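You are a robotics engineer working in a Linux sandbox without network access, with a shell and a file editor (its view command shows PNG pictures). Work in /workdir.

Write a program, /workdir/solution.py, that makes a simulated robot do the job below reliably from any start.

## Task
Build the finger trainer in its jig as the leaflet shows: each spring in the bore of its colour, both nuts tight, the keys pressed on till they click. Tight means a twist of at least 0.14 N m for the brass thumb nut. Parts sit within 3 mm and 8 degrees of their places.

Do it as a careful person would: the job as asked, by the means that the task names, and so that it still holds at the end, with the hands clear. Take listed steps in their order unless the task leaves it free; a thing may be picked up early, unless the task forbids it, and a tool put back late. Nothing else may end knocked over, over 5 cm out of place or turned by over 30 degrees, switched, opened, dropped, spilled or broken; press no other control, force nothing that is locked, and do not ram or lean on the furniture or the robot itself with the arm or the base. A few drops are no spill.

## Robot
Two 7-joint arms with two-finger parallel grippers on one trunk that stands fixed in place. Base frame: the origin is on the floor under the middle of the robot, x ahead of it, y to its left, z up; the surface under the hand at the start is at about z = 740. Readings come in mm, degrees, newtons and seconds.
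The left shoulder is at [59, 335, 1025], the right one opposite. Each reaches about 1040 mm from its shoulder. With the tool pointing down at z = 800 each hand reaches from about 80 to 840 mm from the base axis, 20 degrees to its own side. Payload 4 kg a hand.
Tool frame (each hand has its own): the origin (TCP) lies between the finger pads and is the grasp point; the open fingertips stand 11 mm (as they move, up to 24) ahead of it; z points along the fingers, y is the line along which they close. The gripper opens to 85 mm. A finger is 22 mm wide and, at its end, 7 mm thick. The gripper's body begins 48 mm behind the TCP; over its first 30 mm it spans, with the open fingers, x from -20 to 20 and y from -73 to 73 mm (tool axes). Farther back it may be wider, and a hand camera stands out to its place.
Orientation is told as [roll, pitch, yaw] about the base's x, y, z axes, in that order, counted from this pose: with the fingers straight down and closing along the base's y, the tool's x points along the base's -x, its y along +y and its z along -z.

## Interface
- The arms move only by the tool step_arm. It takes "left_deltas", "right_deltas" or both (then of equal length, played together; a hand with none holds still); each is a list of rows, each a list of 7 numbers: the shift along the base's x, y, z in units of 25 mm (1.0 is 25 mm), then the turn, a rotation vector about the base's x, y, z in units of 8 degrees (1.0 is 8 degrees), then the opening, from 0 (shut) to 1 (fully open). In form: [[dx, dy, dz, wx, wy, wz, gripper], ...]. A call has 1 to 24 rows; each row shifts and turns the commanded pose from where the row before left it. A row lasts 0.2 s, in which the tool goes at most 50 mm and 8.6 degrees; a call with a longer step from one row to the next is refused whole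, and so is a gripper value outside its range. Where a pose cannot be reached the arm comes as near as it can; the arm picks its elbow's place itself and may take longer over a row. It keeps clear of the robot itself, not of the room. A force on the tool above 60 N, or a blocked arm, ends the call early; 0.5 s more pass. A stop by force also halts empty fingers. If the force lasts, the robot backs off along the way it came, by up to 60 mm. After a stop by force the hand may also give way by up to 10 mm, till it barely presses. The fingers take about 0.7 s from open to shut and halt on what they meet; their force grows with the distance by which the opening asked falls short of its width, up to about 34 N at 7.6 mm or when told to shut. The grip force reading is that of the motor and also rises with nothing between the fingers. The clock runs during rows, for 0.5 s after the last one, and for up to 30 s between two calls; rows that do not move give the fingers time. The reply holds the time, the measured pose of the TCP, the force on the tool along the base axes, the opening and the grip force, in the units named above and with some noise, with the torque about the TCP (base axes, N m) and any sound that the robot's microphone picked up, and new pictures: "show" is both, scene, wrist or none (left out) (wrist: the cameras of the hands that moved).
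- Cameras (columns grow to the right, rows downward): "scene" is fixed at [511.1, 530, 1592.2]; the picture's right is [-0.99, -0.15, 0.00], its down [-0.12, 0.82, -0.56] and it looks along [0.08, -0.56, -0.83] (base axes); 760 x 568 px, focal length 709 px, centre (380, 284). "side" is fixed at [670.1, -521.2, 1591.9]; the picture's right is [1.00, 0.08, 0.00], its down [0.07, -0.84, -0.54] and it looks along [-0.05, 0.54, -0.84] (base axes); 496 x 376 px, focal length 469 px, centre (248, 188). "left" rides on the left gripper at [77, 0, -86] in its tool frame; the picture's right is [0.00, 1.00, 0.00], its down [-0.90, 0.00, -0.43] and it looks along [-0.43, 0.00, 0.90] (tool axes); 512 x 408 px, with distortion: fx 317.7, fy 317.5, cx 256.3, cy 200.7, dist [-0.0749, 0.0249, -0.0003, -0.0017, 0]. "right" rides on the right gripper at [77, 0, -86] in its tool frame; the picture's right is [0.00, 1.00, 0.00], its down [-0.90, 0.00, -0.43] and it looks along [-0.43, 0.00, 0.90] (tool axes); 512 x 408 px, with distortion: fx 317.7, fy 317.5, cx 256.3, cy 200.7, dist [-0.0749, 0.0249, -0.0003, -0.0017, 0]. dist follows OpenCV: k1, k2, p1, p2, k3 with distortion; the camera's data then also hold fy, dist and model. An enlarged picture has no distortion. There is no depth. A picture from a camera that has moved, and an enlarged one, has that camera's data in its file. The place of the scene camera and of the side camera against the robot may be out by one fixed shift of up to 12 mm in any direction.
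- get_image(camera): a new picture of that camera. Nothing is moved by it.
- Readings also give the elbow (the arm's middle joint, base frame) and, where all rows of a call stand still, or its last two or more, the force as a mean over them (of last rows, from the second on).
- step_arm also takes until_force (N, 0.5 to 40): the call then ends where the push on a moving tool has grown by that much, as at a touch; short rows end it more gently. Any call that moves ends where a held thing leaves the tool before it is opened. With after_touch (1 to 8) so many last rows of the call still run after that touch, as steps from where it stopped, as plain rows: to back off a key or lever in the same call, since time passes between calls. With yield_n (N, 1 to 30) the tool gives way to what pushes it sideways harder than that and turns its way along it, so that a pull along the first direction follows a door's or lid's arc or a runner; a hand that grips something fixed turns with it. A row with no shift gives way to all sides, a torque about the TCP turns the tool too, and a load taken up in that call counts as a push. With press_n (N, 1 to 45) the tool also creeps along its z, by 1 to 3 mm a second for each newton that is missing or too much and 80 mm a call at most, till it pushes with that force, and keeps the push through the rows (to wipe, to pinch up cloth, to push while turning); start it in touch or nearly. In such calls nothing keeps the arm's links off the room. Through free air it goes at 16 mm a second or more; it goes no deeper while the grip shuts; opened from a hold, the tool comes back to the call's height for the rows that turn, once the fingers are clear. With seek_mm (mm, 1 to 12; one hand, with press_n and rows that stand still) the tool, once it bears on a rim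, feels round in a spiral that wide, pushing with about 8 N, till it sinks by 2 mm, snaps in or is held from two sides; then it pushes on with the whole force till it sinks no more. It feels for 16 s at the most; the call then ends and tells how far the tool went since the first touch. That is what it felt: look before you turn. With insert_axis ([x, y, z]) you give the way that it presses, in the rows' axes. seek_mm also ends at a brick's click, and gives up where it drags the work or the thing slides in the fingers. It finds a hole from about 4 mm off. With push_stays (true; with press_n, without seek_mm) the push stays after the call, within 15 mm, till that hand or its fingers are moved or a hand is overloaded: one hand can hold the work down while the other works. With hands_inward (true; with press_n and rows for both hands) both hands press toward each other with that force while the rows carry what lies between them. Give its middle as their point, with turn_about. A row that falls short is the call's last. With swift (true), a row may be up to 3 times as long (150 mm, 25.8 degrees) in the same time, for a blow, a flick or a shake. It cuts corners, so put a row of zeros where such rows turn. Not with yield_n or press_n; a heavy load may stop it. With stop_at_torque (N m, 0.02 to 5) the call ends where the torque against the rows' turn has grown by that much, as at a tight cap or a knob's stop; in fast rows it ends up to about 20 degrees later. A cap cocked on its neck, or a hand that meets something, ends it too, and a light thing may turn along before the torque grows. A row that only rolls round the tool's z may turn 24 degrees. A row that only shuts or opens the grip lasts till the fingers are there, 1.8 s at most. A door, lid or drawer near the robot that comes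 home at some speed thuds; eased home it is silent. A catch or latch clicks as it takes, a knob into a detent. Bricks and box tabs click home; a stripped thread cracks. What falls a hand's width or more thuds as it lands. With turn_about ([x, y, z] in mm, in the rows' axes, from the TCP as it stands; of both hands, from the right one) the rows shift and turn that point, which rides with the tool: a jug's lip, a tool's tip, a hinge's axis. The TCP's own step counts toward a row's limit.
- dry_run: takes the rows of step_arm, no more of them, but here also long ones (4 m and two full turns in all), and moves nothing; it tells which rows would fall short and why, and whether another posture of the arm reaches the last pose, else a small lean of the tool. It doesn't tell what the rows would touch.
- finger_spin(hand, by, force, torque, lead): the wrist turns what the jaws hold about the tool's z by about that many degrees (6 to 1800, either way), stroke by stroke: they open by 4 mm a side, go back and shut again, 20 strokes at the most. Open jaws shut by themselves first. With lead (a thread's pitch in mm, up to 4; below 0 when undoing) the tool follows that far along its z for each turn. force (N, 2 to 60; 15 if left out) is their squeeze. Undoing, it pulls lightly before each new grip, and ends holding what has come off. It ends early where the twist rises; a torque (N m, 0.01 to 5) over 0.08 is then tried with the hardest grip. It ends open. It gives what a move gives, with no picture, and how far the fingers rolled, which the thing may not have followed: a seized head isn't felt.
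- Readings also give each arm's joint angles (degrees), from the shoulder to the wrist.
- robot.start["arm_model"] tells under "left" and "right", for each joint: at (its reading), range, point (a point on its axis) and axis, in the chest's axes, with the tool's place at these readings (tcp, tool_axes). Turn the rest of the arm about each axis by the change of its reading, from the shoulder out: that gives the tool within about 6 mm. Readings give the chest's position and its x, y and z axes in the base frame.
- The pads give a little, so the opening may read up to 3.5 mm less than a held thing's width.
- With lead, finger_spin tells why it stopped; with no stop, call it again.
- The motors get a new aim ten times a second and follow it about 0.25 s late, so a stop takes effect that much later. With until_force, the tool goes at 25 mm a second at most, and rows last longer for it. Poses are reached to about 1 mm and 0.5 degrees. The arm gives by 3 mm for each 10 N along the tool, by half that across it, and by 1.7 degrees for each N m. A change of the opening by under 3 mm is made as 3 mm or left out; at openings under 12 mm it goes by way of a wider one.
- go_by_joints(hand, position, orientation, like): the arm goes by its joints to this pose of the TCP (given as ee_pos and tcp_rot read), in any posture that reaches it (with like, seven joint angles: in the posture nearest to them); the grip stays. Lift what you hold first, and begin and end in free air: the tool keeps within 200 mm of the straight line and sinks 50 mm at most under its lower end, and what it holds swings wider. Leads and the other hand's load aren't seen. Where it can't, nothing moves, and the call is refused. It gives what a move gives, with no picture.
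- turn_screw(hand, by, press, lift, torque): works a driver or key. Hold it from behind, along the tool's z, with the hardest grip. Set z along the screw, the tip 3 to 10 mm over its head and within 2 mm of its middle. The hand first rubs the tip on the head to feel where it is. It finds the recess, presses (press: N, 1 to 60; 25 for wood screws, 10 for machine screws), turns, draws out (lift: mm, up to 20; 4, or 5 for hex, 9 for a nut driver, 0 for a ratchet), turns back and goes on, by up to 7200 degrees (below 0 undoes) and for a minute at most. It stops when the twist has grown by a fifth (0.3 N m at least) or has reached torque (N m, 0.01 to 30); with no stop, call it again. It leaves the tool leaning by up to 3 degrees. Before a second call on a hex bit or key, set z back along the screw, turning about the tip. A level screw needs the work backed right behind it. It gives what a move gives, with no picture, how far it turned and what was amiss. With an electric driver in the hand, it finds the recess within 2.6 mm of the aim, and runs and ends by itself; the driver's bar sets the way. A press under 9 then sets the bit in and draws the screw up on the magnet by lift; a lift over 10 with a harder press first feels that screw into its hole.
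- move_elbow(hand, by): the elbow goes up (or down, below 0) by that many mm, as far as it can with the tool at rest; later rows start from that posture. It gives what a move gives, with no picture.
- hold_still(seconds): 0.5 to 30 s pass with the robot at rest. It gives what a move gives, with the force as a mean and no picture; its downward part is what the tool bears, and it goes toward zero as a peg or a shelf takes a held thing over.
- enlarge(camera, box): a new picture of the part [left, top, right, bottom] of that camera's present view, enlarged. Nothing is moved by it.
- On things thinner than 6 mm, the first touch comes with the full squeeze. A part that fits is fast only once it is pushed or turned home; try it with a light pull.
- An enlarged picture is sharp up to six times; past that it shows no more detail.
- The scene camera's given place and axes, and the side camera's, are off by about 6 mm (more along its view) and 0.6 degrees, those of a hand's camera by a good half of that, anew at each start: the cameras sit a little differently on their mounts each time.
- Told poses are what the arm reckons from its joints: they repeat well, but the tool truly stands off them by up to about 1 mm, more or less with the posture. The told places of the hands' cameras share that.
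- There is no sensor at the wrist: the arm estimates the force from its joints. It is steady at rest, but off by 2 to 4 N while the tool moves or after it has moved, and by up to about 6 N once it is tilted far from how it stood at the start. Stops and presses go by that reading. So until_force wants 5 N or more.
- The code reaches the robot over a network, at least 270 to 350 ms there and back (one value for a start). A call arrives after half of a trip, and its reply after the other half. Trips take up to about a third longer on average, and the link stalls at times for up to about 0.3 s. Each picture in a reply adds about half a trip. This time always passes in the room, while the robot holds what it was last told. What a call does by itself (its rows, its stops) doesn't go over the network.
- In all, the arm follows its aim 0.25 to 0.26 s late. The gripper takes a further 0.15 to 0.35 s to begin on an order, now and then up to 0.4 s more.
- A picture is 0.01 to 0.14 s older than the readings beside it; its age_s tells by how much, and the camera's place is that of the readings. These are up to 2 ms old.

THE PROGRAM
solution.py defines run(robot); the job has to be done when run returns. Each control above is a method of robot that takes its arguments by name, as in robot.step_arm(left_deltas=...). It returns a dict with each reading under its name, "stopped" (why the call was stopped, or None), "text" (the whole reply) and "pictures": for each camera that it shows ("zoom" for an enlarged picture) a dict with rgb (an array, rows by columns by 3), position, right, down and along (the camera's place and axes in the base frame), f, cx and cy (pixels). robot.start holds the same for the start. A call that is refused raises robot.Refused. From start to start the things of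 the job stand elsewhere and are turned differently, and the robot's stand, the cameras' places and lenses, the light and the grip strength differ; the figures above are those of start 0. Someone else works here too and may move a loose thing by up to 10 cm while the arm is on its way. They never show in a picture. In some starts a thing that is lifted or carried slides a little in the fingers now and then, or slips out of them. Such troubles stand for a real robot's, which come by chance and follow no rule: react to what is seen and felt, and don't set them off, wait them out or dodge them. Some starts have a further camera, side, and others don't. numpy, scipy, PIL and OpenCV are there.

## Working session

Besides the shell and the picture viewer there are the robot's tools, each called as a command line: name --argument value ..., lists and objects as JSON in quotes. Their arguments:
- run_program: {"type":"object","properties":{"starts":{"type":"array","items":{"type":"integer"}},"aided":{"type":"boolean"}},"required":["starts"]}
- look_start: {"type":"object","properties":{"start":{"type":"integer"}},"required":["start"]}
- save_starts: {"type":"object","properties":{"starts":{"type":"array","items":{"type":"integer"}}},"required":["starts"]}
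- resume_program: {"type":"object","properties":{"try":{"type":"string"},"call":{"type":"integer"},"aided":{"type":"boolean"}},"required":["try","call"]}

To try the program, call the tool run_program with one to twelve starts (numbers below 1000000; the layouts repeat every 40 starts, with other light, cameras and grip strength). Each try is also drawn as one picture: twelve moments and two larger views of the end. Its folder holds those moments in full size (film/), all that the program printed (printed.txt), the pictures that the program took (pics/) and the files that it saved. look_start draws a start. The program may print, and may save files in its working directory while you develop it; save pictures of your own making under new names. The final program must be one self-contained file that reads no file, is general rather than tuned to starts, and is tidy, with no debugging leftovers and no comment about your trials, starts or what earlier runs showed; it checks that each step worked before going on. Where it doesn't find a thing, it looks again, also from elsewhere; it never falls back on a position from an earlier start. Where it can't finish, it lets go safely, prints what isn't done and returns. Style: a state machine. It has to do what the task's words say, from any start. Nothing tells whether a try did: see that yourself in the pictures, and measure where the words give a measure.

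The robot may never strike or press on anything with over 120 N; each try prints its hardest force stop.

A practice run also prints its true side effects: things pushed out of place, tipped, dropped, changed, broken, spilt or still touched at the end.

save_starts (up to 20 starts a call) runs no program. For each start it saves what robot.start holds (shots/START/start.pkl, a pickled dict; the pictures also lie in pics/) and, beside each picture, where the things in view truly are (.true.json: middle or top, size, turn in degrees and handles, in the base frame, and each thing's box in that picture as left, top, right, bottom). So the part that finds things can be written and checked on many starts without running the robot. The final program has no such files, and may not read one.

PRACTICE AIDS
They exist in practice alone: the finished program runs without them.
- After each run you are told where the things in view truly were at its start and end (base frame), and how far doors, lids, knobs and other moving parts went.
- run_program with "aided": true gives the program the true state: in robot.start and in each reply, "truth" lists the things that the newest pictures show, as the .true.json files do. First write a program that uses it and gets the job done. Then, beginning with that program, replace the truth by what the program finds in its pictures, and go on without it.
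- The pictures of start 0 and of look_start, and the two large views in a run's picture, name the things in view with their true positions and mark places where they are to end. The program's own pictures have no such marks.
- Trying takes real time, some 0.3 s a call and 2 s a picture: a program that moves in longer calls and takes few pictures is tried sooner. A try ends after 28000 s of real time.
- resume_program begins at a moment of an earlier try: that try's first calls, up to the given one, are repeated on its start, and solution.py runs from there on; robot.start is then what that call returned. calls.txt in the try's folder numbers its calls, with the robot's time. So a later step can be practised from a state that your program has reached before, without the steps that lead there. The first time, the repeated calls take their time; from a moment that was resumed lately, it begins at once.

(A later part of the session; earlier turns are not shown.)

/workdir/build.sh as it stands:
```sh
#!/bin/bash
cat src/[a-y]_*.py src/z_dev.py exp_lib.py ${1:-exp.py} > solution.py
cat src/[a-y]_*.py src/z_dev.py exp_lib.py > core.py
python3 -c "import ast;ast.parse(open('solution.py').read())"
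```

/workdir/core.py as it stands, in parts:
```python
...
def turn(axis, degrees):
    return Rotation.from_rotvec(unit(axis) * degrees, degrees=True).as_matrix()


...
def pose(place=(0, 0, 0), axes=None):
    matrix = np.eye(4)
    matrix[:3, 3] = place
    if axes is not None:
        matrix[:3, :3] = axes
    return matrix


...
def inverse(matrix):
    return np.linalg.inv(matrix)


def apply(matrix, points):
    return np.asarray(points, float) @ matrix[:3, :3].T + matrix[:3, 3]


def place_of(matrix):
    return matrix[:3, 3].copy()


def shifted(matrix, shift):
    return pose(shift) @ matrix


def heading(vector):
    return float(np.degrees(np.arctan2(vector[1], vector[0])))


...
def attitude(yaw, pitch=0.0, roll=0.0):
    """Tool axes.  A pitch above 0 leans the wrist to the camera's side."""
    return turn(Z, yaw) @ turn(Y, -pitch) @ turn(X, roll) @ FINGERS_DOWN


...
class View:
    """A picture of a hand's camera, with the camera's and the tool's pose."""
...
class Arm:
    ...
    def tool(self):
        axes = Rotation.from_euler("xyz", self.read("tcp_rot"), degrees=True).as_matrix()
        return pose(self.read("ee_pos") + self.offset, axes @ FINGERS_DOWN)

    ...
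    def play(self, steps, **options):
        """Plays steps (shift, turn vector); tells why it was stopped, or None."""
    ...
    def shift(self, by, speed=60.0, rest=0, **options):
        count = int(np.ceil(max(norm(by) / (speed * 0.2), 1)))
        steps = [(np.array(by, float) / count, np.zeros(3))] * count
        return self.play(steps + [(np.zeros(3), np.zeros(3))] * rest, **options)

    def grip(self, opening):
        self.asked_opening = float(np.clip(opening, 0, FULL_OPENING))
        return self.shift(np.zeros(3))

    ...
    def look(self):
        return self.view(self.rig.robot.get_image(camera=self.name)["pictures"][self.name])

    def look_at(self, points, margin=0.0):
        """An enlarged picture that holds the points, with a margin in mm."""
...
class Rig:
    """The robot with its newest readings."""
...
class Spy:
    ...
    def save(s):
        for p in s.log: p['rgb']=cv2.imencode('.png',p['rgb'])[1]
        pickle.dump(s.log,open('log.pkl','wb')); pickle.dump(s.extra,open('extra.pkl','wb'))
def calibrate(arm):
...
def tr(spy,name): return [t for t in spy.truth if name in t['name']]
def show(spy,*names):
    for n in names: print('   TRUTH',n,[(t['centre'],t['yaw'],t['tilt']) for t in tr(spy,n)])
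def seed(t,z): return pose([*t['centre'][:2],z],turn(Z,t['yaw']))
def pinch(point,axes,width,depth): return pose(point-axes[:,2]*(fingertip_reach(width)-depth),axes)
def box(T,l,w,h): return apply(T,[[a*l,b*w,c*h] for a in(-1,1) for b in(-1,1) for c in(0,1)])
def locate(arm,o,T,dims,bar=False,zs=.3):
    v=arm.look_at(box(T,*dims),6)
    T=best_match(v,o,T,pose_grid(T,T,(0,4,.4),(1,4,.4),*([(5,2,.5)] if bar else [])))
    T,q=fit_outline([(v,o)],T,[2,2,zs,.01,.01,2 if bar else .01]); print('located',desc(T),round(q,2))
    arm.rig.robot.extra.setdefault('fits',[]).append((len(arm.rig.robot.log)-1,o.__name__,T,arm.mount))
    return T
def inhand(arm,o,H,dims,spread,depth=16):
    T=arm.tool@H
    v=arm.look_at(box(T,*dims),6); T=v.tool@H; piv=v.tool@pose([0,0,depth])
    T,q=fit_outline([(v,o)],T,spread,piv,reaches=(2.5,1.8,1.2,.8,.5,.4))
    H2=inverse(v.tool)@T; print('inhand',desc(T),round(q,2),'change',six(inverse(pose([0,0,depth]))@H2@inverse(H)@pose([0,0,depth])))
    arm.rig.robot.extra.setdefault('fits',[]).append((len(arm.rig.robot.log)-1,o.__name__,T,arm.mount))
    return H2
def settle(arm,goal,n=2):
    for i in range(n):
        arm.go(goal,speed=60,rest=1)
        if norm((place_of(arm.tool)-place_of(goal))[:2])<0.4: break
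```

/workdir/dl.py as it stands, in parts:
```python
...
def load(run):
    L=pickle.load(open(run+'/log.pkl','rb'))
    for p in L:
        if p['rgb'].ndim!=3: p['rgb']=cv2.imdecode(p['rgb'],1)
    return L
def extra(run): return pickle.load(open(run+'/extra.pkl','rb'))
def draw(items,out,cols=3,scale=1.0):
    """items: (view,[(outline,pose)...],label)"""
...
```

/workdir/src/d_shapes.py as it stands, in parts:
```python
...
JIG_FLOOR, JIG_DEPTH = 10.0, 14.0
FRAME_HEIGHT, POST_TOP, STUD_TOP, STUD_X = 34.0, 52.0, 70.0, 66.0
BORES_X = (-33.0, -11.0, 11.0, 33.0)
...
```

```bash
cd /workdir && cat exp_lib.py exp.py lm.py dl.py
```

```text
def calibrate(arm):
    S=[]
    arm.grip(85)
    for k in (1,-1): S.append(arm.look_at(apply(arm.tool,[[11,k*49,-27],[-11,k*42,11],[11,k*49,11],[-11,k*42,-20]]),9))
    arm.grip(22)
    S.append(arm.look_at(apply(arm.tool,[[11,18,-14],[11,-18,24],[11,-18,-14],[-11,11,-10]]),9))
    S=[(v,finger_outline(v.opening)) for v in S]
    for v,_ in S: v.camera,v.tool,v.opening=CAMERA_MOUNT,np.eye(4),None
    T=np.eye(4)
    T=best_match(*S[2],T,pose_grid(T,CAMERA_MOUNT,(0,10,.5),(1,10,.5),(2,10,2.5)))
    T,q=fit_outline(S,T,[5,5,5,.5,.5,.5],CAMERA_MOUNT,reaches=(1.5,1.2,.8,.5,.4,.3))
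    arm.mount=inverse(T)@CAMERA_MOUNT; print('calib',q)
def six(T): return np.r_[T[:3,3],turn_vector(T[:3,:3])]
def desc(T): return f"{T[:3,3]} yaw {heading(T[:3,0]):.2f} axis {np.degrees(T[:2,2])}"
def tr(spy,name): return [t for t in spy.truth if name in t['name']]
def show(spy,*names):
    for n in names: print('   TRUTH',n,[(t['centre'],t['yaw'],t['tilt']) for t in tr(spy,n)])
def seed(t,z): return pose([*t['centre'][:2],z],turn(Z,t['yaw']))
def pinch(point,axes,width,depth): return pose(point-axes[:,2]*(fingertip_reach(width)-depth),axes)
def box(T,l,w,h): return apply(T,[[a*l,b*w,c*h] for a in(-1,1) for b in(-1,1) for c in(0,1)])
def locate(arm,o,T,dims,bar=False,zs=.3):
    v=arm.look_at(box(T,*dims),6)
    T=best_match(v,o,T,pose_grid(T,T,(0,4,.4),(1,4,.4),*([(5,2,.5)] if bar else [])))
    T,q=fit_outline([(v,o)],T,[2,2,zs,.01,.01,2 if bar else .01]); print('located',desc(T),round(q,2))
    arm.rig.robot.extra.setdefault('fits',[]).append((len(arm.rig.robot.log)-1,o.__name__,T,arm.mount))
    return T
def inhand(arm,o,H,dims,spread,depth=16):
    T=arm.tool@H
    v=arm.look_at(box(T,*dims),6); T=v.tool@H; piv=v.tool@pose([0,0,depth])
    T,q=fit_outline([(v,o)],T,spread,piv,reaches=(2.5,1.8,1.2,.8,.5,.4))
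    H2=inverse(v.tool)@T; print('inhand',desc(T),round(q,2),'change',six(inverse(pose([0,0,depth]))@H2@inverse(H)@pose([0,0,depth])))
    arm.rig.robot.extra.setdefault('fits',[]).append((len(arm.rig.robot.log)-1,o.__name__,T,arm.mount))
    return H2
def settle(arm,goal,n=2):
    for i in range(n):
        arm.go(goal,speed=60,rest=1)
        if norm((place_of(arm.tool)-place_of(goal))[:2])<0.4: break
def run(robot):
    spy=Spy(robot)
    try: go(spy)
    finally: spy.save()
def go(spy):
    rig=Rig(spy); L,R=rig.left,rig.right
    for arm in (L,R):
        arm.go(pose([480,330*arm.side,950],attitude(0))); spy.tag='fing'; calibrate(arm)
    R.grip(85); R.go(pose([545,-110,850],attitude(25,35)))
    def obs(P,m,tag='obs'):
        spy.tag=tag; R.look_at(P,m); spy.tag='own'
    spy.tag='own'
    L.go(pose([660,60,880],attitude(0,15)),rest=1)
    J=locate(L,jig_outline,pose([700,0,750],turn(Z,-90)),(90,22,14),True,2)
    t=tr(spy,'frame')[0]; F=seed(t,J[2,3]-10)
    A=attitude(t['yaw']+90,22)
    L.asked_opening=30
    L.go(shifted(pinch(apply(F,[-20,0,46]),A,16,6),[0,0,55]),rest=1)
    F=locate(L,frame_outline,F,(78,12,70),True)
    A=attitude(heading(F[:3,0])+90,22)
    G=pinch(apply(F,[-66,0,39.5]),A,16,0)
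    L.go(shifted(G,[0,0,40])); settle(L,shifted(G,[0,0,15])); L.go(G,speed=40,until_force=10)
    L.grip(0); H=inverse(L.tool)@F
    L.shift([0,0,50])
    H=inhand(L,frame_outline,H,(60,12,50),[2,1,2,4,4,4]); show(spy,'frame')
    L.go(shifted(J,[0,0,45])@inverse(H)); 
    H=inhand(L,frame_outline,H,(60,12,50),[2,1,2,4,4,4]); show(spy,'frame')
    settle(L,shifted(J,[0,0,18])@inverse(H))
    H=inhand(L,frame_outline,H,(60,12,50),[2,1,2,4,4,4]); show(spy,'frame'); obs(box(J,80,12,60),5)
    settle(L,shifted(J,[0,0,18])@inverse(H))
    L.shift([0,0,-20],speed=15,until_force=8); obs(box(J,80,12,60),5); show(spy,'frame')
    L.grip(30); L.shift([0,0,60]); obs(box(J,80,12,60),5); show(spy,'frame')
    L.go(pose([700,20,880],attitude(90,-18)),rest=1)
    F=locate(L,frame_outline,J,(78,12,70),True,2)
    A=attitude(90,-18)
    for col,x in (('blue',33),('green',11),('red',-11),('yellow',-33)):
        S=seed(tr(spy,col)[0],J[2,3]+6); L.asked_opening=28
        G=pinch(apply(S,[0,0,27]),A,13,0)
        L.go(shifted(G,[0,0,70]),shifted(G,[0,0,30]),rest=1)
        S=locate(L,spring_outline,S,(7,7,40))
        G=pinch(apply(S,[0,0,27]),A,13,0)
        L.go(G,speed=40,until_force=10); L.grip(10); H=inverse(L.tool)@S
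        L.shift([0,0,75])
        B=pose(apply(F,[x,0,34]),S[:3,:3])
        L.go(shifted(B,[0,0,45])@inverse(H)); settle(L,shifted(B,[0,0,5])@inverse(H),1)
        H=inhand(L,spring_outline,H,(7,7,40),[1,.4,1,.5,3,.01]); obs(box(B,7,7,30),12); show(spy,col)
        settle(L,shifted(B,[0,0,4])@inverse(H))
        print('err',place_of(L.tool@H)-place_of(B))
        L.shift([0,0,-24],speed=15,until_force=6); print('err',place_of(L.tool@H)-place_of(B)); obs(box(B,7,7,30),12); show(spy,col)
        L.grip(22); L.shift([0,0,50]); obs(box(B,7,7,30),12); show(spy,col)
import sys,pickle,cv2,numpy as np
def lm(run,sel,out,cols=3,scale=1.0,rot=False):
    L=pickle.load(open(f'{run}/log.pkl','rb'))
    idx=[i for i,p in enumerate(L) if (i in sel if isinstance(sel,(list,range)) else any(p['tag'].startswith(s) for s in sel.split(',')))]
    ims=[]
    for i in idx:
        im=L[i]['rgb']; im=(im if im.ndim==3 else cv2.imdecode(im,1))[:,:,::-1]
        if rot: im=im[::-1,::-1]
        s=min(1,410/im.shape[0],512/im.shape[1])
        if s<1: im=cv2.resize(im,None,fx=s,fy=s,interpolation=cv2.INTER_AREA)
        c=np.zeros((410,512,3),np.uint8); c[:im.shape[0],:im.shape[1]]=im[:410,:512]
        cv2.putText(c,f"{i} {L[i]['tag']}",(3,18),0,0.6,(0,0,255),2); ims.append(c)
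    while len(ims)%cols: ims.append(np.zeros_like(ims[0]))
    M=np.vstack([np.hstack(ims[i:i+cols]) for i in range(0,len(ims),cols)])
    if scale!=1: M=cv2.resize(M,None,fx=scale,fy=scale,interpolation=cv2.INTER_AREA if scale<1 else cv2.INTER_CUBIC)
    cv2.imwrite(out,M); print(idx)
if __name__=='__main__':
    import argparse,glob
    a=argparse.ArgumentParser(); a.add_argument('run'); a.add_argument('sel'); a.add_argument('-o',default='view/a.png'); a.add_argument('-c',type=int,default=3); a.add_argument('-s',type=float,default=1); a.add_argument('-r',action='store_true')
    a=a.parse_args(); run=glob.glob(f'runs/{a.run}*')[0]
    sel=eval('list('+a.sel+')') if a.sel[0] in '[' or a.sel.startswith('range') else a.sel
    lm(run,sel,a.o,a.c,a.s,a.r)
import pickle,glob,cv2,numpy as np
def load(run):
    L=pickle.load(open(run+'/log.pkl','rb'))
    for p in L:
        if p['rgb'].ndim!=3: p['rgb']=cv2.imdecode(p['rgb'],1)
    return L
def extra(run): return pickle.load(open(run+'/extra.pkl','rb'))
def draw(items,out,cols=3,scale=1.0):
    """items: (view,[(outline,pose)...],label)"""
    from core import edges_in_view,apply
    ims=[]
    for it in items:
        v=it[0]
        im=cv2.resize(v.rgb[:,:,::-1],None,fx=scale,fy=scale,interpolation=cv2.INTER_CUBIC if scale>=1 else cv2.INTER_AREA)
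        for k,(o,T) in enumerate(it[1]):
            e=edges_in_view(v,o,T)
            for u in v.project(apply(T,e[:,0])): cv2.circle(im,tuple(int(round(((a+.5)*scale-.5)*16)) for a in u),14,[(255,0,255),(0,255,0),(0,255,255)][k%3],-1,cv2.LINE_AA,4)
        c=np.zeros((int(412*scale)+1,int(512*scale)+1,3),np.uint8); im=im[:c.shape[0],:c.shape[1]]; c[:im.shape[0],:im.shape[1]]=im
        if len(it)>2: cv2.putText(c,str(it[2]),(3,16),0,0.5,(0,0,255),1,cv2.LINE_AA)
        ims.append(c)
    while len(ims)%cols: ims.append(np.zeros_like(ims[0]))
    cv2.imwrite(out,np.vstack([np.hstack(ims[i:i+cols]) for i in range(0,len(ims),cols)]))
```

```bash
cd /workdir && sed -i 's/34.0, 52.0, 70.0, 66.0/34.0, 53.0, 70.0, 66.0/' src/d_shapes.py && ./build.sh
```

```text
(no output)
```

run_program --starts '[0]' --aided true

```text
start 0: the program ran to its end; ended at 149 s after 102 calls; force stops 0; side effects: none; picture: runs/008_start0/film.png
truly, at the start (base frame, mm): black trainer frame middle [807.0, 170.0, 775.0], turned -91.0 degrees; silver guide plate middle [797.0, -35.0, 755.0], turned -79.0 degrees; yellow spring middle [628.0, 204.0, 776.0], turned -74.0 degrees; white plunger middle [549.0, 286.0, 765.0], turned -74.0 degrees; red spring middle [601.0, 300.0, 776.0], turned -74.0 degrees; white plunger middle [562.0, 238.0, 765.0], turned -74.0 degrees; green spring middle [642.0, 156.0, 776.0], turned -74.0 degrees; white plunger middle [576.0, 190.0, 765.0], turned -74.0 degrees; blue spring middle [614.0, 252.0, 776.0], turned -74.0 degrees; white plunger middle [590.0, 141.0, 765.0], turned -74.0 degrees; teal finger key middle [596.0, -106.0, 747.0], turned -119.0 degrees; teal finger key middle [558.0, -187.0, 747.0], turned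 -97.0 degrees; teal finger key middle [665.0, -162.0, 747.0], turned -90.0 degrees; teal finger key middle [787.0, -161.0, 747.0], turned -117.0 degrees; brass thumb nut middle [769.0, -230.0, 752.0], turned -82.0 degrees; brass thumb nut middle [739.0, -288.0, 752.0], turned -107.0 degrees
truly, at the end (base frame, mm): black trainer frame middle [701.0, -1.0, 785.0], turned -90.0 degrees; silver guide plate middle [797.0, -35.0, 755.0], turned -79.0 degrees; yellow spring middle [701.0, 32.0, 778.0], turned -69.0 degrees; white plunger middle [550.0, 286.0, 765.0], turned -75.0 degrees; red spring middle [701.0, 10.0, 778.0], turned -75.0 degrees; white plunger middle [563.0, 238.0, 765.0], turned -74.0 degrees; green spring middle [700.0, -12.0, 778.0], turned -77.0 degrees; white plunger middle [576.0, 190.0, 765.0], turned -74.0 degrees; blue spring middle [700.0, -34.0, 778.0], turned -47.0 degrees; white plunger middle [590.0, 141.0, 765.0], turned -74.0 degrees; teal finger key middle [596.0, -106.0, 747.0], turned -119.0 degrees; teal finger key middle [558.0, -187.0, 747.0], turned -97.0 degrees; teal finger key middle [665.0, -162.0, 747.0], turned -90.0 degrees; teal finger key middle [787.0, -161.0, 747.0], turned -117.0 degrees; brass thumb nut middle [769.0, -230.0, 752.0], turned -82.0 degrees; brass thumb nut middle [739.0, -288.0, 752.0], turned -107.0 degrees
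.4, 838.4] [-0.4, 17.5, 89.6] F[-0.2, -1.2, -0.5] w12.7 g17.7  
  #82 121.0 l  2x [-0.5  0.2 -0.5]  -> [701.3, 18.0, 837.2] [0.1, 18.1, 89.7] F[0.4, -2.0, -1.3] w12.7 g18.0  
err [-0.25  0.25  3.37]
  #83 123.5 l  8x [  0.   0. -24.] {'until_force': 6} -> [701.4, 17.8, 812.8] [0.1, 18.0, 89.7] F[-1.0, -1.0, 3.7] w12.7 g18.0  
err [ -0.15   0.13 -21.04]
   TRUTH red [([701.0, 10.0, 783.0], -75.0, 1)]
  #85 125.4 l  1x [0. 0. 0.]  -> [701.5, 17.5, 813.3] [0.1, 18.0, 90.2] F[-0.9, -1.0, 3.0] w22.4 g0.1  
  #86 127.2 l  5x [ 0.  0. 50.]  -> [701.6, 17.4, 864.0] [0.0, 18.1, 90.2] F[-0.4, -1.3, 1.0] w22.4 g0.0  
   TRUTH red [([701.0, 10.0, 778.0], -75.0, 0)]
  #88 130.5 l  10x [-74.  193.8 -27.8]  -> [626.8, 211.0, 835.1] [-0.1, 18.0, 89.7] F[-0.9, -1.9, 2.1] w28.3 g0.0  
located [629.26 204.14 756.59] yaw -74.00 axis [0. 0.] 0.85
  #90 133.0 l  4x [  2.1   0.3 -28.8] {'until_force': 10} -> [628.7, 211.4, 806.0] [0.0, 18.0, 90.2] F[0.3, -1.0, 2.0] w28.3 g0.0  
  #91 134.6 l  1x [0. 0. 0.]  -> [628.6, 211.4, 806.2] [0.0, 18.0, 90.2] F[0.3, -1.0, 2.1] w12.7 g17.8  
  #92 136.9 l  7x [ 0.  0. 75.]  -> [628.8, 211.5, 881.4] [0.0, 18.0, 90.2] F[0.7, -2.1, -1.0] w12.7 g17.9  
  #93 139.1 l  7x [  72.3 -172.1   -2.4]  -> [701.3, 39.9, 879.0] [-0.1, 17.9, 90.2] F[-0.6, -1.9, 1.2] w12.7 g17.9  
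  #94 141.0 l  5x [ -0.2  -0.5 -40. ]  -> [700.7, 39.4, 838.9] [0.0, 18.0, 90.2] F[-1.0, -1.8, 1.9] w12.7 g17.8  
inhand [701.63  31.84 789.49] yaw -74.03 axis [-0.03 -0.27] 0.79 change [ 0.14  0.34 -0.39 -0.03 -0.28  0.  ]
   TRUTH yellow [([701.0, 32.0, 809.0], -74.0, 0)]
  #97 143.2 l  2x [ 0.7  0.1 -1.4]  -> [701.2, 39.4, 837.7] [0.4, 18.6, 90.4] F[-0.3, -1.9, 0.4] w12.7 g18.1  
err [-0.58 -0.35  4.23]
  #98 144.8 l  8x [  0.   0. -24.] {'until_force': 6} -> [701.1, 39.1, 832.9] [0.4, 18.6, 90.4] F[-1.9, -2.2, 2.7] w12.7 g17.8 stopped in row 4 (left hand): the force on the tool changed by as much as was asked; the commanded pose now lies on the row's line, as far along as the tool got stopped in row 4 (left hand): the force on the tool changed by as much as was asked; the commanded pose now lies on the row's line, as far along as the tool got
err [-0.68 -0.65 -0.57]
   TRUTH yellow [([701.0, 32.0, 803.0], -74.0, 1)]
  #100 146.7 l  1x [0. 0. 0.]  -> [701.3, 39.1, 833.4] [0.4, 18.6, 90.3] F[-1.8, -2.3, 2.8] w22.4 g0.1  
  #101 148.6 l  5x [ 0.  0. 50.]  -> [701.4, 39.3, 883.1] [0.4, 18.6, 90.3] F[0.1, -1.4, -0.6] w22.4 g0.0  
   TRUTH yellow [([701.0, 32.0, 778.0], -69.0, 0)]
```

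View /workdir/start0/pics/000_scene.png

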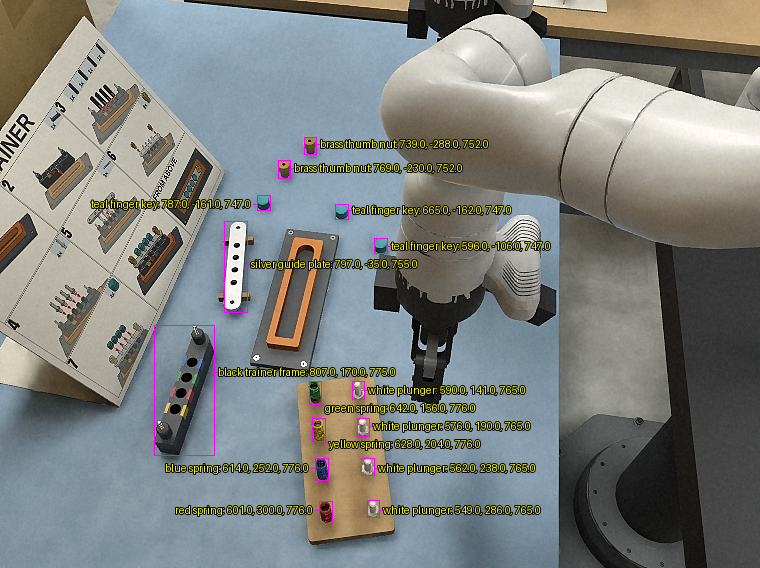

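```bash
cd /workdir && cut -c1-230 runs/008_start0/printed.txt | head -90; python3 lm.py 008 obs -c 4 -s 0.75 -r
```

```text
  #1 1.8 l  5x [-28.1 134.8 -43.9]  -> [478.6, 330.0, 948.9] [-0.2, 0.0, -0.1] F[-1.5, -2.7, 0.4] w85.1 g0.0  
  #2 2.8 l  1x [0. 0. 0.]  -> [478.9, 330.0, 949.7] [0.0, 0.0, 0.0] F[-0.8, -2.5, 0.2] w85.1 g0.1  
  #5 5.3 l  1x [0. 0. 0.]  -> [478.9, 330.0, 949.7] [0.0, 0.0, 0.0] F[-0.7, -2.4, 0.3] w22.0 g0.0  
calib 0.9866071428571429
  #7 8.9 r  7x [ -42.2 -180.2  -60.8]  -> [479.7, -329.3, 949.9] [0.2, -0.1, 0.0] F[1.0, -1.3, -0.6] w85.1 g0.1  
  #8 9.9 r  1x [0. 0. 0.]  -> [479.8, -328.9, 949.6] [0.2, -0.1, 0.1] F[0.8, -1.3, -0.7] w85.1 g0.1  
  #11 12.7 r  1x [0. 0. 0.]  -> [479.8, -328.9, 949.7] [0.2, -0.1, 0.1] F[0.9, -1.3, -0.4] w22.0 g0.0  
calib 1.0
  #13 15.6 r  1x [0. 0. 0.]  -> [479.8, -328.9, 949.7] [0.2, -0.1, 0.1] F[0.8, -1.2, -0.5] w84.7 g0.0  
  #14 18.9 r  9x [ 65.  219.1 -99.6]  -> [545.0, -110.4, 850.3] [-0.3, -35.0, 25.1] F[0.7, -0.3, 0.5] w84.7 g0.1  
  #15 22.3 l  13x [ 180.7 -270.4  -69.9]  -> [660.6, 59.4, 880.0] [0.0, -14.8, 0.1] F[-1.7, 0.3, 0.3] w22.0 g0.1  
located [700.72  -0.78 750.51] yaw -90.23 axis [-0.  0.] 1.0
  #17 25.4 l  8x [139.6 130.4 -22. ]  -> [799.9, 190.9, 858.2] [0.1, -22.0, -1.0] F[-1.2, -2.4, -0.4] w30.0 g0.1  
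located [807.6  170.05 740.52] yaw -91.59 axis [0. 0.] 0.88
  #19 27.7 l  2x [  0.1  45.1 -16.1]  -> [799.7, 235.6, 842.1] [-0.2, -22.2, -1.7] F[-0.5, -1.5, 1.1] w30.0 g0.0  
  #20 29.3 l  4x [  0.3   0.4 -25. ]  -> [800.0, 235.6, 817.0] [-0.2, -22.2, -1.7] F[0.6, -2.0, 2.8] w30.0 g0.1  
  #21 30.6 l  2x [-0.   0.4  0.1]  -> [800.4, 236.9, 817.4] [0.3, -22.2, -1.4] F[-0.1, -2.3, 0.2] w30.0 g0.1  
  #22 32.0 l  2x [ -0.4  -0.9 -15.3] {'until_force': 10} -> [799.6, 235.0, 802.0] [0.2, -21.6, -1.9] F[-1.0, -1.6, 2.7] w30.0 g0.1  
  #23 33.5 l  1x [0. 0. 0.]  -> [799.4, 235.5, 802.1] [-0.3, -21.7, -1.7] F[-1.8, -1.9, 1.6] w16.0 g33.6  
  #24 35.3 l  5x [ 0.  0. 50.]  -> [800.1, 235.5, 851.7] [-0.2, -21.7, -1.7] F[-0.6, -2.6, -2.9] w16.0 g33.6  
inhand [808.02 169.82 790.31] yaw -91.64 axis [-0.05 -0.1 ] 0.88 change [ 0.37 -0.62 -0.6   0.07 -0.06  0.02]
   TRUTH frame [([807.0, 169.0, 824.0], -91.0, 0)]
  #26 38.1 l  7x [-108.6 -170.4    5. ]  -> [691.4, 65.9, 857.0] [-0.1, -21.7, -0.6] F[-0.2, -2.0, -0.9] w16.0 g33.0  
inhand [701.36  -0.93 795.59] yaw -90.03 axis [ 0.   -0.15] 0.9 change [-0.05  0.01  0.07  0.04  0.04  0.03]
   TRUTH frame [([701.0, -1.0, 830.0], -90.0, 0)]
  #28 40.3 l  4x [  0.   -0.9 -27.3]  -> [691.0, 63.8, 829.5] [0.0, -21.7, -0.2] F[0.0, -2.0, 0.2] w16.0 g33.9  
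  #29 41.5 l  2x [0.4 1.2 0.2]  -> [691.7, 65.8, 829.9] [-0.4, -21.7, 0.0] F[-0.6, -2.1, -1.0] w16.0 g33.7  
inhand [701.87  -0.47 768.69] yaw -90.00 axis [0.02 0.13] 0.91 change [ 0.03  0.   -0.09 -0.07  0.08 -0.02]
   TRUTH frame [([701.0, 0.0, 803.0], -90.0, 0)]
  #32 43.8 l  2x [-0.2 -0.7 -0.3]  -> [691.0, 64.6, 829.0] [-0.2, -21.6, -0.4] F[-0.8, -0.8, -1.5] w16.0 g33.7  
  #33 45.0 l  2x [0.5 0.5 0.6]  -> [692.1, 65.9, 829.7] [-0.2, -21.7, -0.4] F[-2.1, -1.3, -0.7] w16.0 g34.0  
  #34 47.3 l  7x [  0.   0. -20.] {'until_force': 8} -> [691.8, 65.1, 812.0] [-0.2, -21.8, -0.4] F[-1.9, 0.5, 6.3] w16.0 g33.9  
   TRUTH frame [([701.0, -1.0, 785.0], -90.0, 0)]
  #36 49.6 l  1x [0. 0. 0.]  -> [691.8, 65.0, 812.0] [-0.2, -21.7, -0.4] F[-0.1, -0.7, 2.8] w30.0 g0.0  
  #37 51.4 l  5x [ 0.  0. 60.]  -> [692.1, 65.7, 870.0] [-0.2, -21.7, -0.4] F[-0.4, -1.3, -2.0] w30.0 g0.0  
   TRUTH frame [([700.0, -1.0, 785.0], -90.0, 0)]
  #39 56.4 l  18x [  7.5 -46.    9.7]  -> [698.4, 19.3, 879.6] [0.1, 18.0, 90.2] F[0.5, -0.5, 1.0] w30.0 g0.1  
located [701.48  -0.88 750.35] yaw -90.48 axis [-0.  0.] 0.81
  #41 60.4 l  12x [-84.8 239.9 -43.4]  -> [613.4, 260.1, 836.3] [0.0, 17.9, 90.1] F[0.6, -1.9, 2.5] w26.8 g0.0  
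located [615.27 252.07 756.62] yaw -74.00 axis [0. 0.] 0.81
  #43 62.9 l  4x [  1.5  -0.8 -30. ] {'until_force': 10} -> [616.0, 258.8, 806.1] [0.0, 17.9, 90.0] F[-0.9, -1.6, 3.0] w26.8 g0.0  
  #44 64.5 l  1x [0. 0. 0.]  -> [615.9, 258.8, 806.2] [0.0, 17.9, 90.1] F[-0.8, -1.3, 2.5] w12.7 g17.3  
  #45 66.8 l  7x [ 0.  0. 75.]  -> [616.2, 259.1, 881.4] [0.0, 17.9, 90.1] F[-0.9, -1.8, -0.1] w12.7 g17.4  
  #46 69.8 l  10x [  85.6 -286.2   -2.5]  -> [701.0, -27.1, 878.9] [-0.3, 18.1, 89.8] F[-1.1, -0.1, 1.1] w12.7 g17.8  
  #47 71.7 l  5x [  0.8  -0.  -40. ]  -> [702.6, -27.0, 838.9] [0.3, 17.7, 90.0] F[-0.5, -1.2, 0.7] w12.7 g17.6  
inhand [702.92 -33.57 789.35] yaw -74.26 axis [ 0.2  -0.62] 0.85 change [-0.09 -0.83 -0.17  0.03 -0.43 -0.  ]
   TRUTH blue [([702.0, -34.0, 809.0], -74.0, 1)]
  #50 73.9 l  2x [-1.6 -0.2 -1.1]  -> [701.0, -27.3, 837.9] [-0.2, 18.4, 90.1] F[-0.8, -1.1, 1.8] w12.7 g18.1  
err [ 0.19 -0.19  4.14]
  #51 75.6 l  8x [  0.   0. -24.] {'until_force': 6} -> [701.1, -27.2, 833.1] [-0.2, 18.3, 90.1] F[-1.3, 0.0, 3.6] w12.7 g16.7 stopped in row 4 (left hand): the force on the tool changed by as much as was asked; the commanded pose
err [ 0.29 -0.   -0.67]
   TRUTH blue [([701.0, -34.0, 803.0], -74.0, 0)]
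  #53 77.4 l  1x [0. 0. 0.]  -> [701.1, -27.4, 833.3] [-0.3, 18.4, 90.0] F[-1.1, -0.4, 3.4] w22.4 g0.0  
  #54 79.3 l  5x [ 0.  0. 50.]  -> [700.2, -27.2, 883.3] [-0.3, 18.4, 90.0] F[-0.5, -1.4, -1.0] w22.4 g0.0  
   TRUTH blue [([700.0, -34.0, 778.0], -47.0, 0)]
  #56 82.6 l  10x [-58.6 190.4 -47.1]  -> [642.2, 163.5, 836.2] [0.4, 18.0, 90.4] F[0.0, -1.0, 2.0] w28.3 g0.2  
located [642.84 155.98 756.63] yaw -74.00 axis [0. 0.] 0.73
  #58 85.2 l  4x [  0.2  -0.3 -29.9] {'until_force': 10} -> [642.8, 162.3, 806.5] [0.0, 17.9, 89.7] F[0.3, -1.9, 2.3] w28.3 g0.0  
  #59 87.0 l  1x [0. 0. 0.]  -> [642.6, 162.8, 806.6] [-0.1, 17.9, 89.7] F[0.3, -1.8, 2.4] w12.7 g18.7  
  #60 89.3 l  7x [ 0.  0. 75.]  -> [642.3, 162.3, 882.0] [-0.1, 17.9, 89.7] F[0.2, -0.1, 0.0] w12.7 g18.9  
  #61 91.3 l  6x [  58.8 -167.4   -2.7]  -> [701.5, -5.5, 878.2] [-0.1, 18.0, 89.8] F[-1.4, -1.0, 0.1] w12.7 g19.4  
  #62 93.1 l  5x [ -0.4   0.4 -38.9]  -> [701.3, -3.9, 839.8] [-0.1, 18.1, 89.8] F[0.4, -2.6, 2.9] w12.7 g18.8  
inhand [702.25 -11.46 790.07] yaw -73.99 axis [0.17 0.57] 0.84 change [-0.09 -0.22 -0.63 -0.25  0.38 -0.  ]
   TRUTH green [([701.0, -11.0, 809.0], -74.0, 0)]
  #65 95.3 l  2x [-0.4 -1.5 -2. ]  -> [700.4, -4.9, 838.0] [-0.6, 17.5, 89.7] F[0.6, -0.7, 1.7] w12.7 g18.8  
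  #66 96.6 l  2x [ 0.5 -0.5 -0.2]  -> [700.6, -6.5, 837.8] [-0.1, 17.6, 89.8] F[0.1, 0.0, 0.6] w12.7 g18.9  
err [-0.47 -1.14  4.03]
  #67 98.2 l  8x [  0.   0. -24.] {'until_force': 6} -> [700.6, -6.5, 833.4] [0.0, 17.6, 89.8] F[-0.2, -1.6, 1.1] w12.7 g19.3 stopped in row 4 (left hand): the force on the tool changed by as much as was asked; the commanded pose 
err [-0.55 -1.14 -0.37]
   TRUTH green [([701.0, -13.0, 803.0], -74.0, 1)]
  #69 100.2 l  1x [0. 0. 0.]  -> [700.6, -6.5, 833.6] [0.0, 17.5, 89.8] F[-0.1, -1.9, 1.2] w22.0 g0.1  
  #70 102.0 l  5x [ 0.  0. 50.]  -> [701.2, -6.0, 883.8] [0.0, 17.5, 89.8] F[-0.8, -2.4, -1.6] w22.4 g0.0  
   TRUTH green [([700.0, -12.0, 778.0], -77.0, 0)]
  #72 106.0 l  14x [-100.6  313.2  -47.6]  -> [600.7, 307.3, 835.6] [-0.2, 18.1, 89.8] F[0.0, -2.2, 2.2] w28.3 g0.2  
located [602.16 300.62 756.61] yaw -74.00 axis [0. 0.] 0.82
  #74 108.5 l  4x [  1.1   0.5 -29.3] {'until_force': 10} -> [602.4, 307.5, 806.3] [-0.2, 18.0, 89.8] F[-0.6, -1.1, 2.3] w28.3 g0.1  
  #75 110.1 l  1x [0. 0. 0.]  -> [602.4, 307.6, 806.4] [-0.2, 17.5, 89.8] F[0.0, -2.1, 2.3] w12.7 g18.0  
  #76 112.3 l  7x [ 0.  0. 75.]  -> [602.0, 308.1, 881.9] [0.0, 17.9, 89.9] F[-2.2, -1.4, 0.0] w12.7 g17.9  
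  #77 115.7 l  11x [  99.8 -291.    -2.8]  -> [702.1, 16.1, 879.4] [-0.5, 17.5, 90.1] F[-1.0, -0.6, 0.4] w12.7 g17.6  
  #78 117.5 l  5x [ -0.3   1.  -40.3]  -> [701.4, 17.3, 838.0] [0.2, 17.6, 89.7] F[-0.4, -0.7, -0.6] w12.7 g18.1  
inhand [702.42   9.95 788.32] yaw -74.21 axis [ 0.23 -0.38] 0.73 change [ 0.45 -0.5  -0.12  0.07 -0.42 -0.  ]
   TRUTH red [([701.0, 10.0, 808.0], -75.0, 1)]
  #81 119.8 l  2x [-0.1  0.3 -0.1]  -> [701.8, 17.4, 838.4] [-0.4, 17.5, 89.6] F[-0.2, -1.2, -0.5] w12.7 g17.7  
  #82 121.0 l  2x [-0.5  0.2 -0.5]  -> [701.3, 18.0, 837.2] [0.1, 18.1, 89.7] F[0.4, -2.0, -1.3] w12.7 g18.0  
err [-0.25  0.25  3.37]
  #83 123.5 l  8x [  0.   0. -24.] {'until_force': 6} -> [701.4, 17.8, 812.8] [0.1, 18.0, 89.7] F[-1.0, -1.0, 3.7] w12.7 g18.0  
err [ -0.15   0.13 -21.04]
   TRUTH red [([701.0, 10.0, 783.0], -75.0, 1)]
  #85 125.4 l  1x [0. 0. 0.]  -> [701.5, 17.5, 813.3] [0.1, 18.0, 90.2] F[-0.9, -1.0, 3.0] w22.4 g0.1  
  #86 127.2 l  5x [ 0.  0. 50.]  -> [701.6, 17.4, 864.0] [0.0, 18.1, 90.2] F[-0.4, -1.3, 1.0] w22.4 g0.0  
[11, 12, 13, 17, 18, 19, 22, 23, 24, 27, 28, 29, 32, 33, 34]
```

View /workdir/view/a.png

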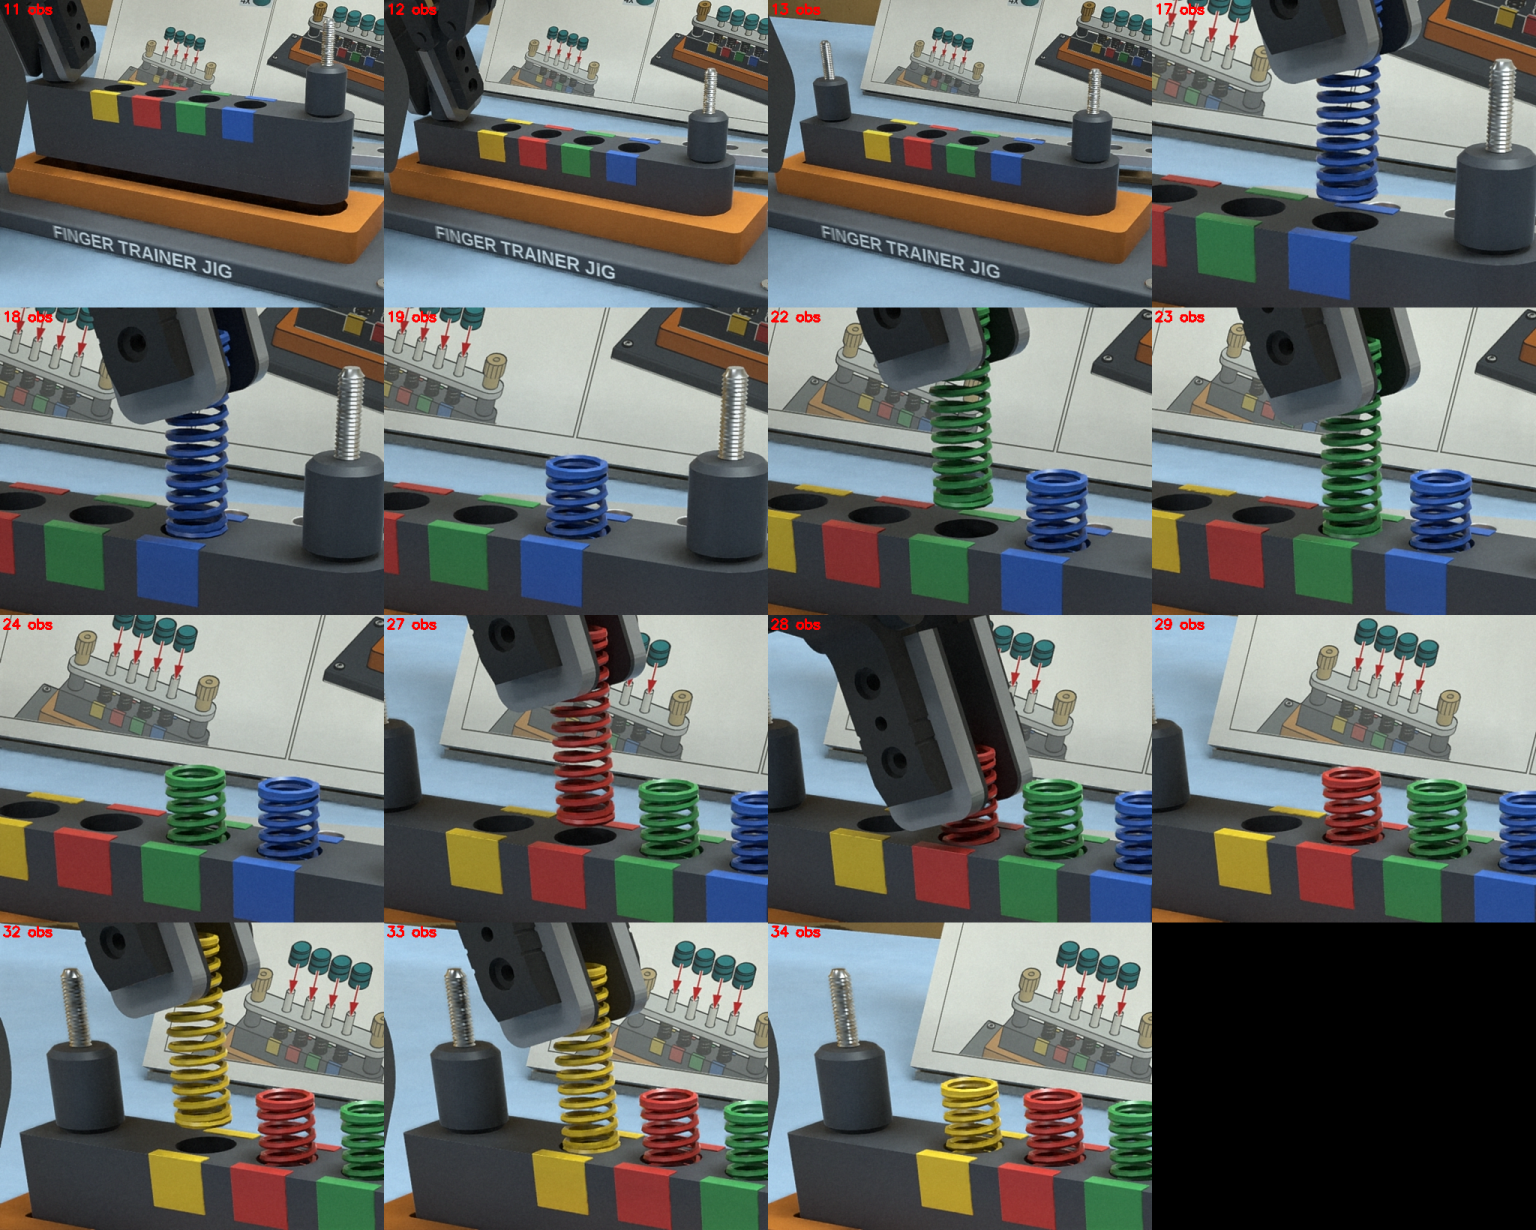

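```bash
cd /workdir && cat > sf.py <<'E'
import sys,glob,core,dl,numpy as np
from core import *
run=glob.glob('runs/'+sys.argv[1]+'*')[0]; L=dl.load(run); E=dl.extra(run)
sel=eval(sys.argv[2]) if len(sys.argv)>2 else None
items=[]
for k,(i,o,T,m) in enumerate(E['fits']):
    if sel is not None and k not in sel: continue
    p=L[i]; v=View(p,m,p['state'][p['cam']+'_grip_width'])
    items.append((v,[(getattr(core,o),T)],f'{k}/{i} {o}'))
dl.draw(items,'view/a.png',int(sys.argv[3]) if len(sys.argv)>3 else 4,float(sys.argv[4]) if len(sys.argv)>4 else .75)
E
python3 sf.py 008
```

```text
(no output)
```

View /workdir/view/a.png

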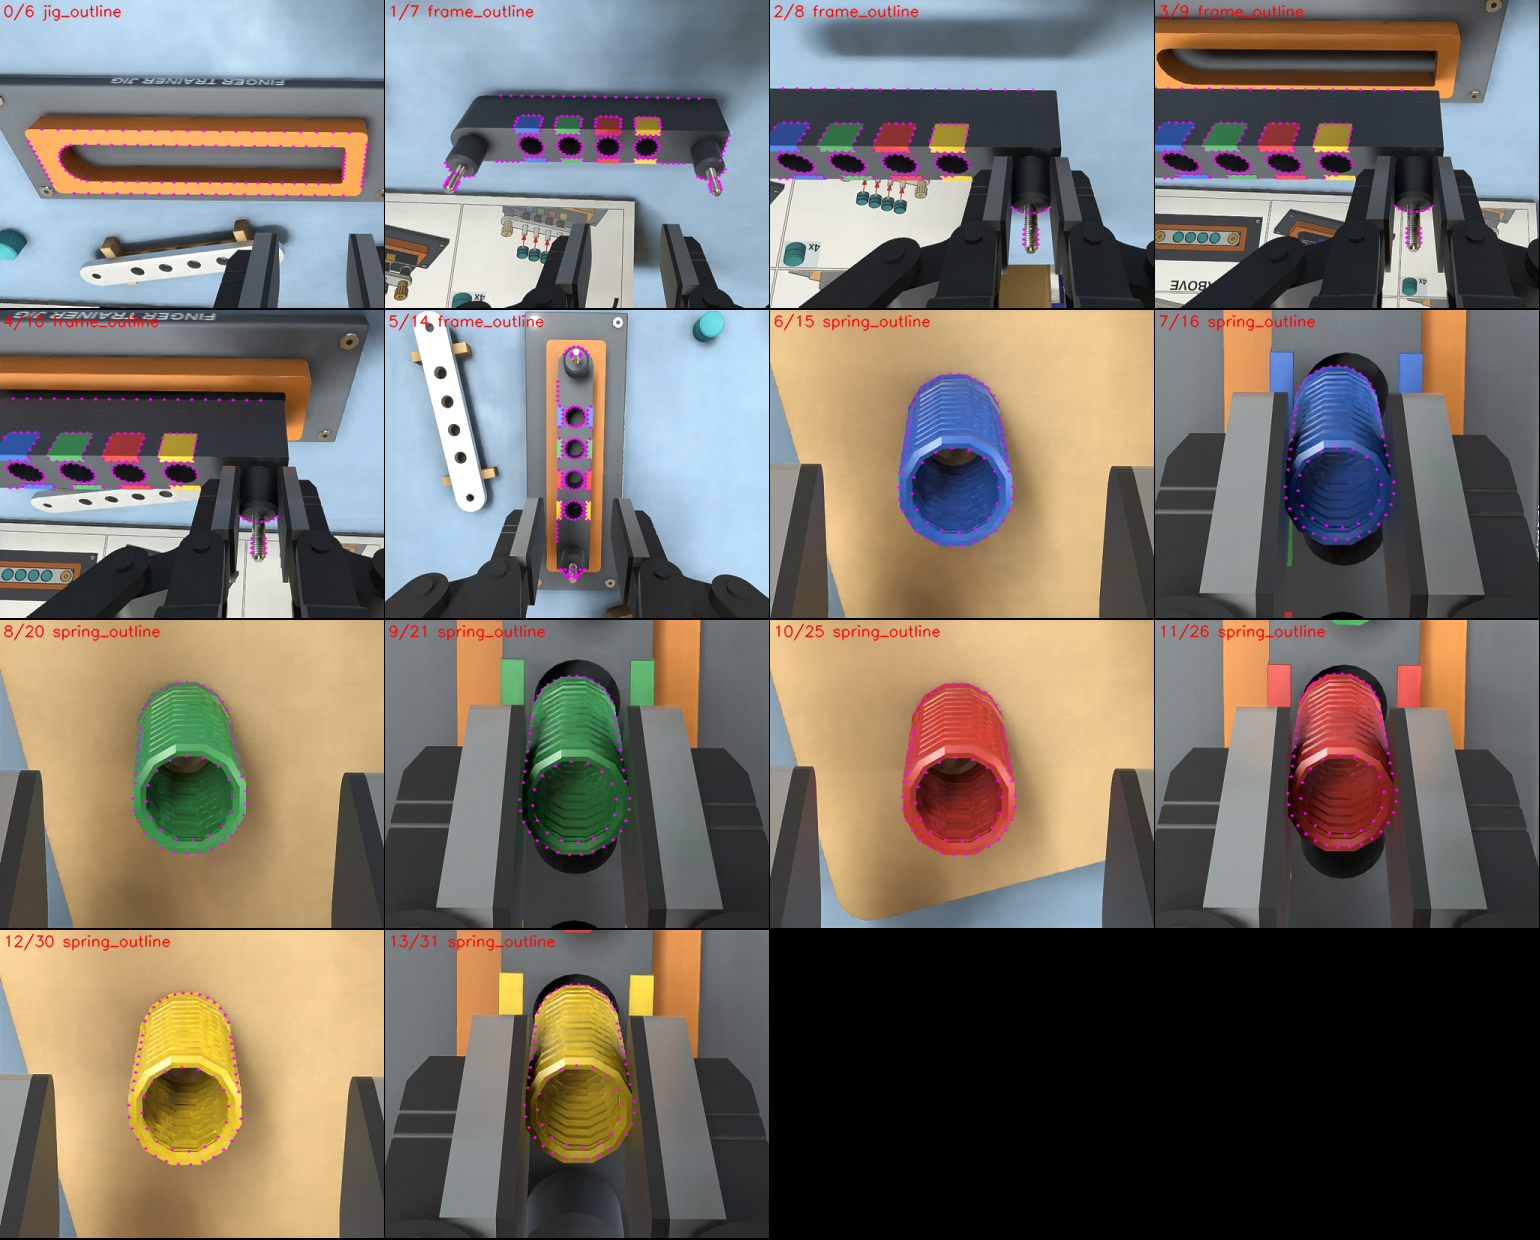

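```bash
cd /workdir && cat > exp.py <<'E'
def run(robot):
    spy=Spy(robot)
    try: go(spy)
    finally: spy.save()
def seek(arm,n=6,w=3,rows=2):
    return arm.play([(np.zeros(3),np.zeros(3))]*rows,press_n=n,seek_mm=w,insert_axis=[0,0,-1])
def go(spy):
    rig=Rig(spy); L,R=rig.left,rig.right
    for arm in (L,R):
        arm.go(pose([480,330*arm.side,950],attitude(0))); spy.tag='fing'; calibrate(arm)
    R.grip(85); R.go(pose([545,-110,850],attitude(25,35)))
    O=[R]
    def obs(P,m,tag='obs'):
        spy.tag=tag; O[0].look_at(P,m); spy.tag='own'
    spy.tag='own'
    L.go(pose([660,60,880],attitude(0,15)),rest=1)
    J=locate(L,jig_outline,pose([700,0,750],turn(Z,-90)),(90,22,14),True,2)
    t=tr(spy,'frame')[0]; F=seed(t,J[2,3]-10)
    A=attitude(t['yaw']+90,22)
    L.asked_opening=30
    L.go(shifted(pinch(apply(F,[-20,0,46]),A,16,6),[0,0,55]),rest=1)
    F=locate(L,frame_outline,F,(78,12,70),True)
    A=attitude(heading(F[:3,0])+90,22)
    G=pinch(apply(F,[-66,0,39.5]),A,16,0)
    L.go(shifted(G,[0,0,40])); settle(L,shifted(G,[0,0,15])); L.go(G,speed=40,until_force=10)
    L.grip(0); H=inverse(L.tool)@F
    L.shift([0,0,50])
    L.go(shifted(J,[0,0,45])@inverse(H)); 
    H=inhand(L,frame_outline,H,(60,12,50),[2,1,2,4,4,4]); show(spy,'frame')
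    settle(L,shifted(J,[0,0,18])@inverse(H))
    seek(L); show(spy,'frame')
    L.grip(30); L.shift([0,0,60]); obs(box(J,80,12,60),5); show(spy,'frame')
    L.go(pose([700,20,880],attitude(90,-18)),rest=1)
    F=locate(L,frame_outline,J,(78,12,70),True,2)
    A=attitude(90,-18)
    for col,x in (('blue',33),('green',11),('red',-11),('yellow',-33)):
        S=seed(tr(spy,col)[0],J[2,3]+6); L.asked_opening=28
        G=pinch(apply(S,[0,0,30]),A,13,0)
        L.go(shifted(G,[0,0,70]),shifted(G,[0,0,30]),rest=1)
        S=locate(L,spring_outline,S,(7,7,40))
        G=pinch(apply(S,[0,0,30]),A,13,0)
        L.go(G,speed=40,until_force=10); L.grip(9); H=inverse(L.tool)@S
        L.shift([0,0,75])
        B=pose(apply(F,[x,0,34]),S[:3,:3])
        L.go(shifted(B,[0,0,45])@inverse(H),shifted(B,[0,0,8])@inverse(H),rest=1)
        H=inhand(L,spring_outline,H,(7,7,40),[1,.4,1,.5,3,.01]); show(spy,col)
        L.go(shifted(B,[0,0,3])@inverse(H),speed=30)
        print('err',place_of(L.tool@H)-place_of(B))
        seek(L); print('err',place_of(L.tool@H)-place_of(B)); obs(box(B,7,7,30),12); show(spy,col)
        L.grip(22); L.shift([0,0,50]); show(spy,col)
    L.go(pose([600,220,950],attitude(90,-18))); L.look()
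    PL=sorted([t for t in tr(spy,'plunger')],key=lambda t:t['centre'][1])
    for t,x in zip(PL,(33,11,-11,-33)):
        S=seed(t,J[2,3]-6); L.asked_opening=22
        G=pinch(apply(S,[0,0,29]),A,8,0)
        L.go(shifted(G,[0,0,80]),shifted(G,[0,0,30]),rest=1)
        S=locate(L,plunger_outline,S,(7,7,42))
        G=pinch(apply(S,[0,0,29]),A,8,0)
        L.go(G,speed=40,until_force=10); L.grip(0); H=inverse(L.tool)@S
        L.shift([0,0,95])
        B=pose(apply(F,[x,0,48]),S[:3,:3])
        L.go(shifted(B,[0,0,45])@inverse(H),shifted(B,[0,0,8])@inverse(H),rest=1)
        H=inhand(L,plunger_outline,H,(7,7,42),[1,.4,1,.5,3,.01]); obs(box(B,7,7,30),12)
        L.go(shifted(B,[0,0,3])@inverse(H),speed=30)
        print('err',place_of(L.tool@H)-place_of(B))
        seek(L); print('err',place_of(L.tool@H)-place_of(B)); obs(box(B,7,7,30),12); show(spy,'plunger')
        L.grip(20); L.shift([0,0,50]); obs(box(B,7,7,30),12); show(spy,'plunger','spring')
    L.go(pose([700,20,890],attitude(90,-18)),rest=1); L.look_at(box(F,78,12,70),5);L.look_at(box(F,42,12,78),0)
    spy.extra['state']=dict(J=J,F=F,arms={a.name:{k:v for k,v in vars(a).items() if k!='rig'} for a in (L,R)},n=spy.n)
E
./build.sh
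```

```text
(no output)
```

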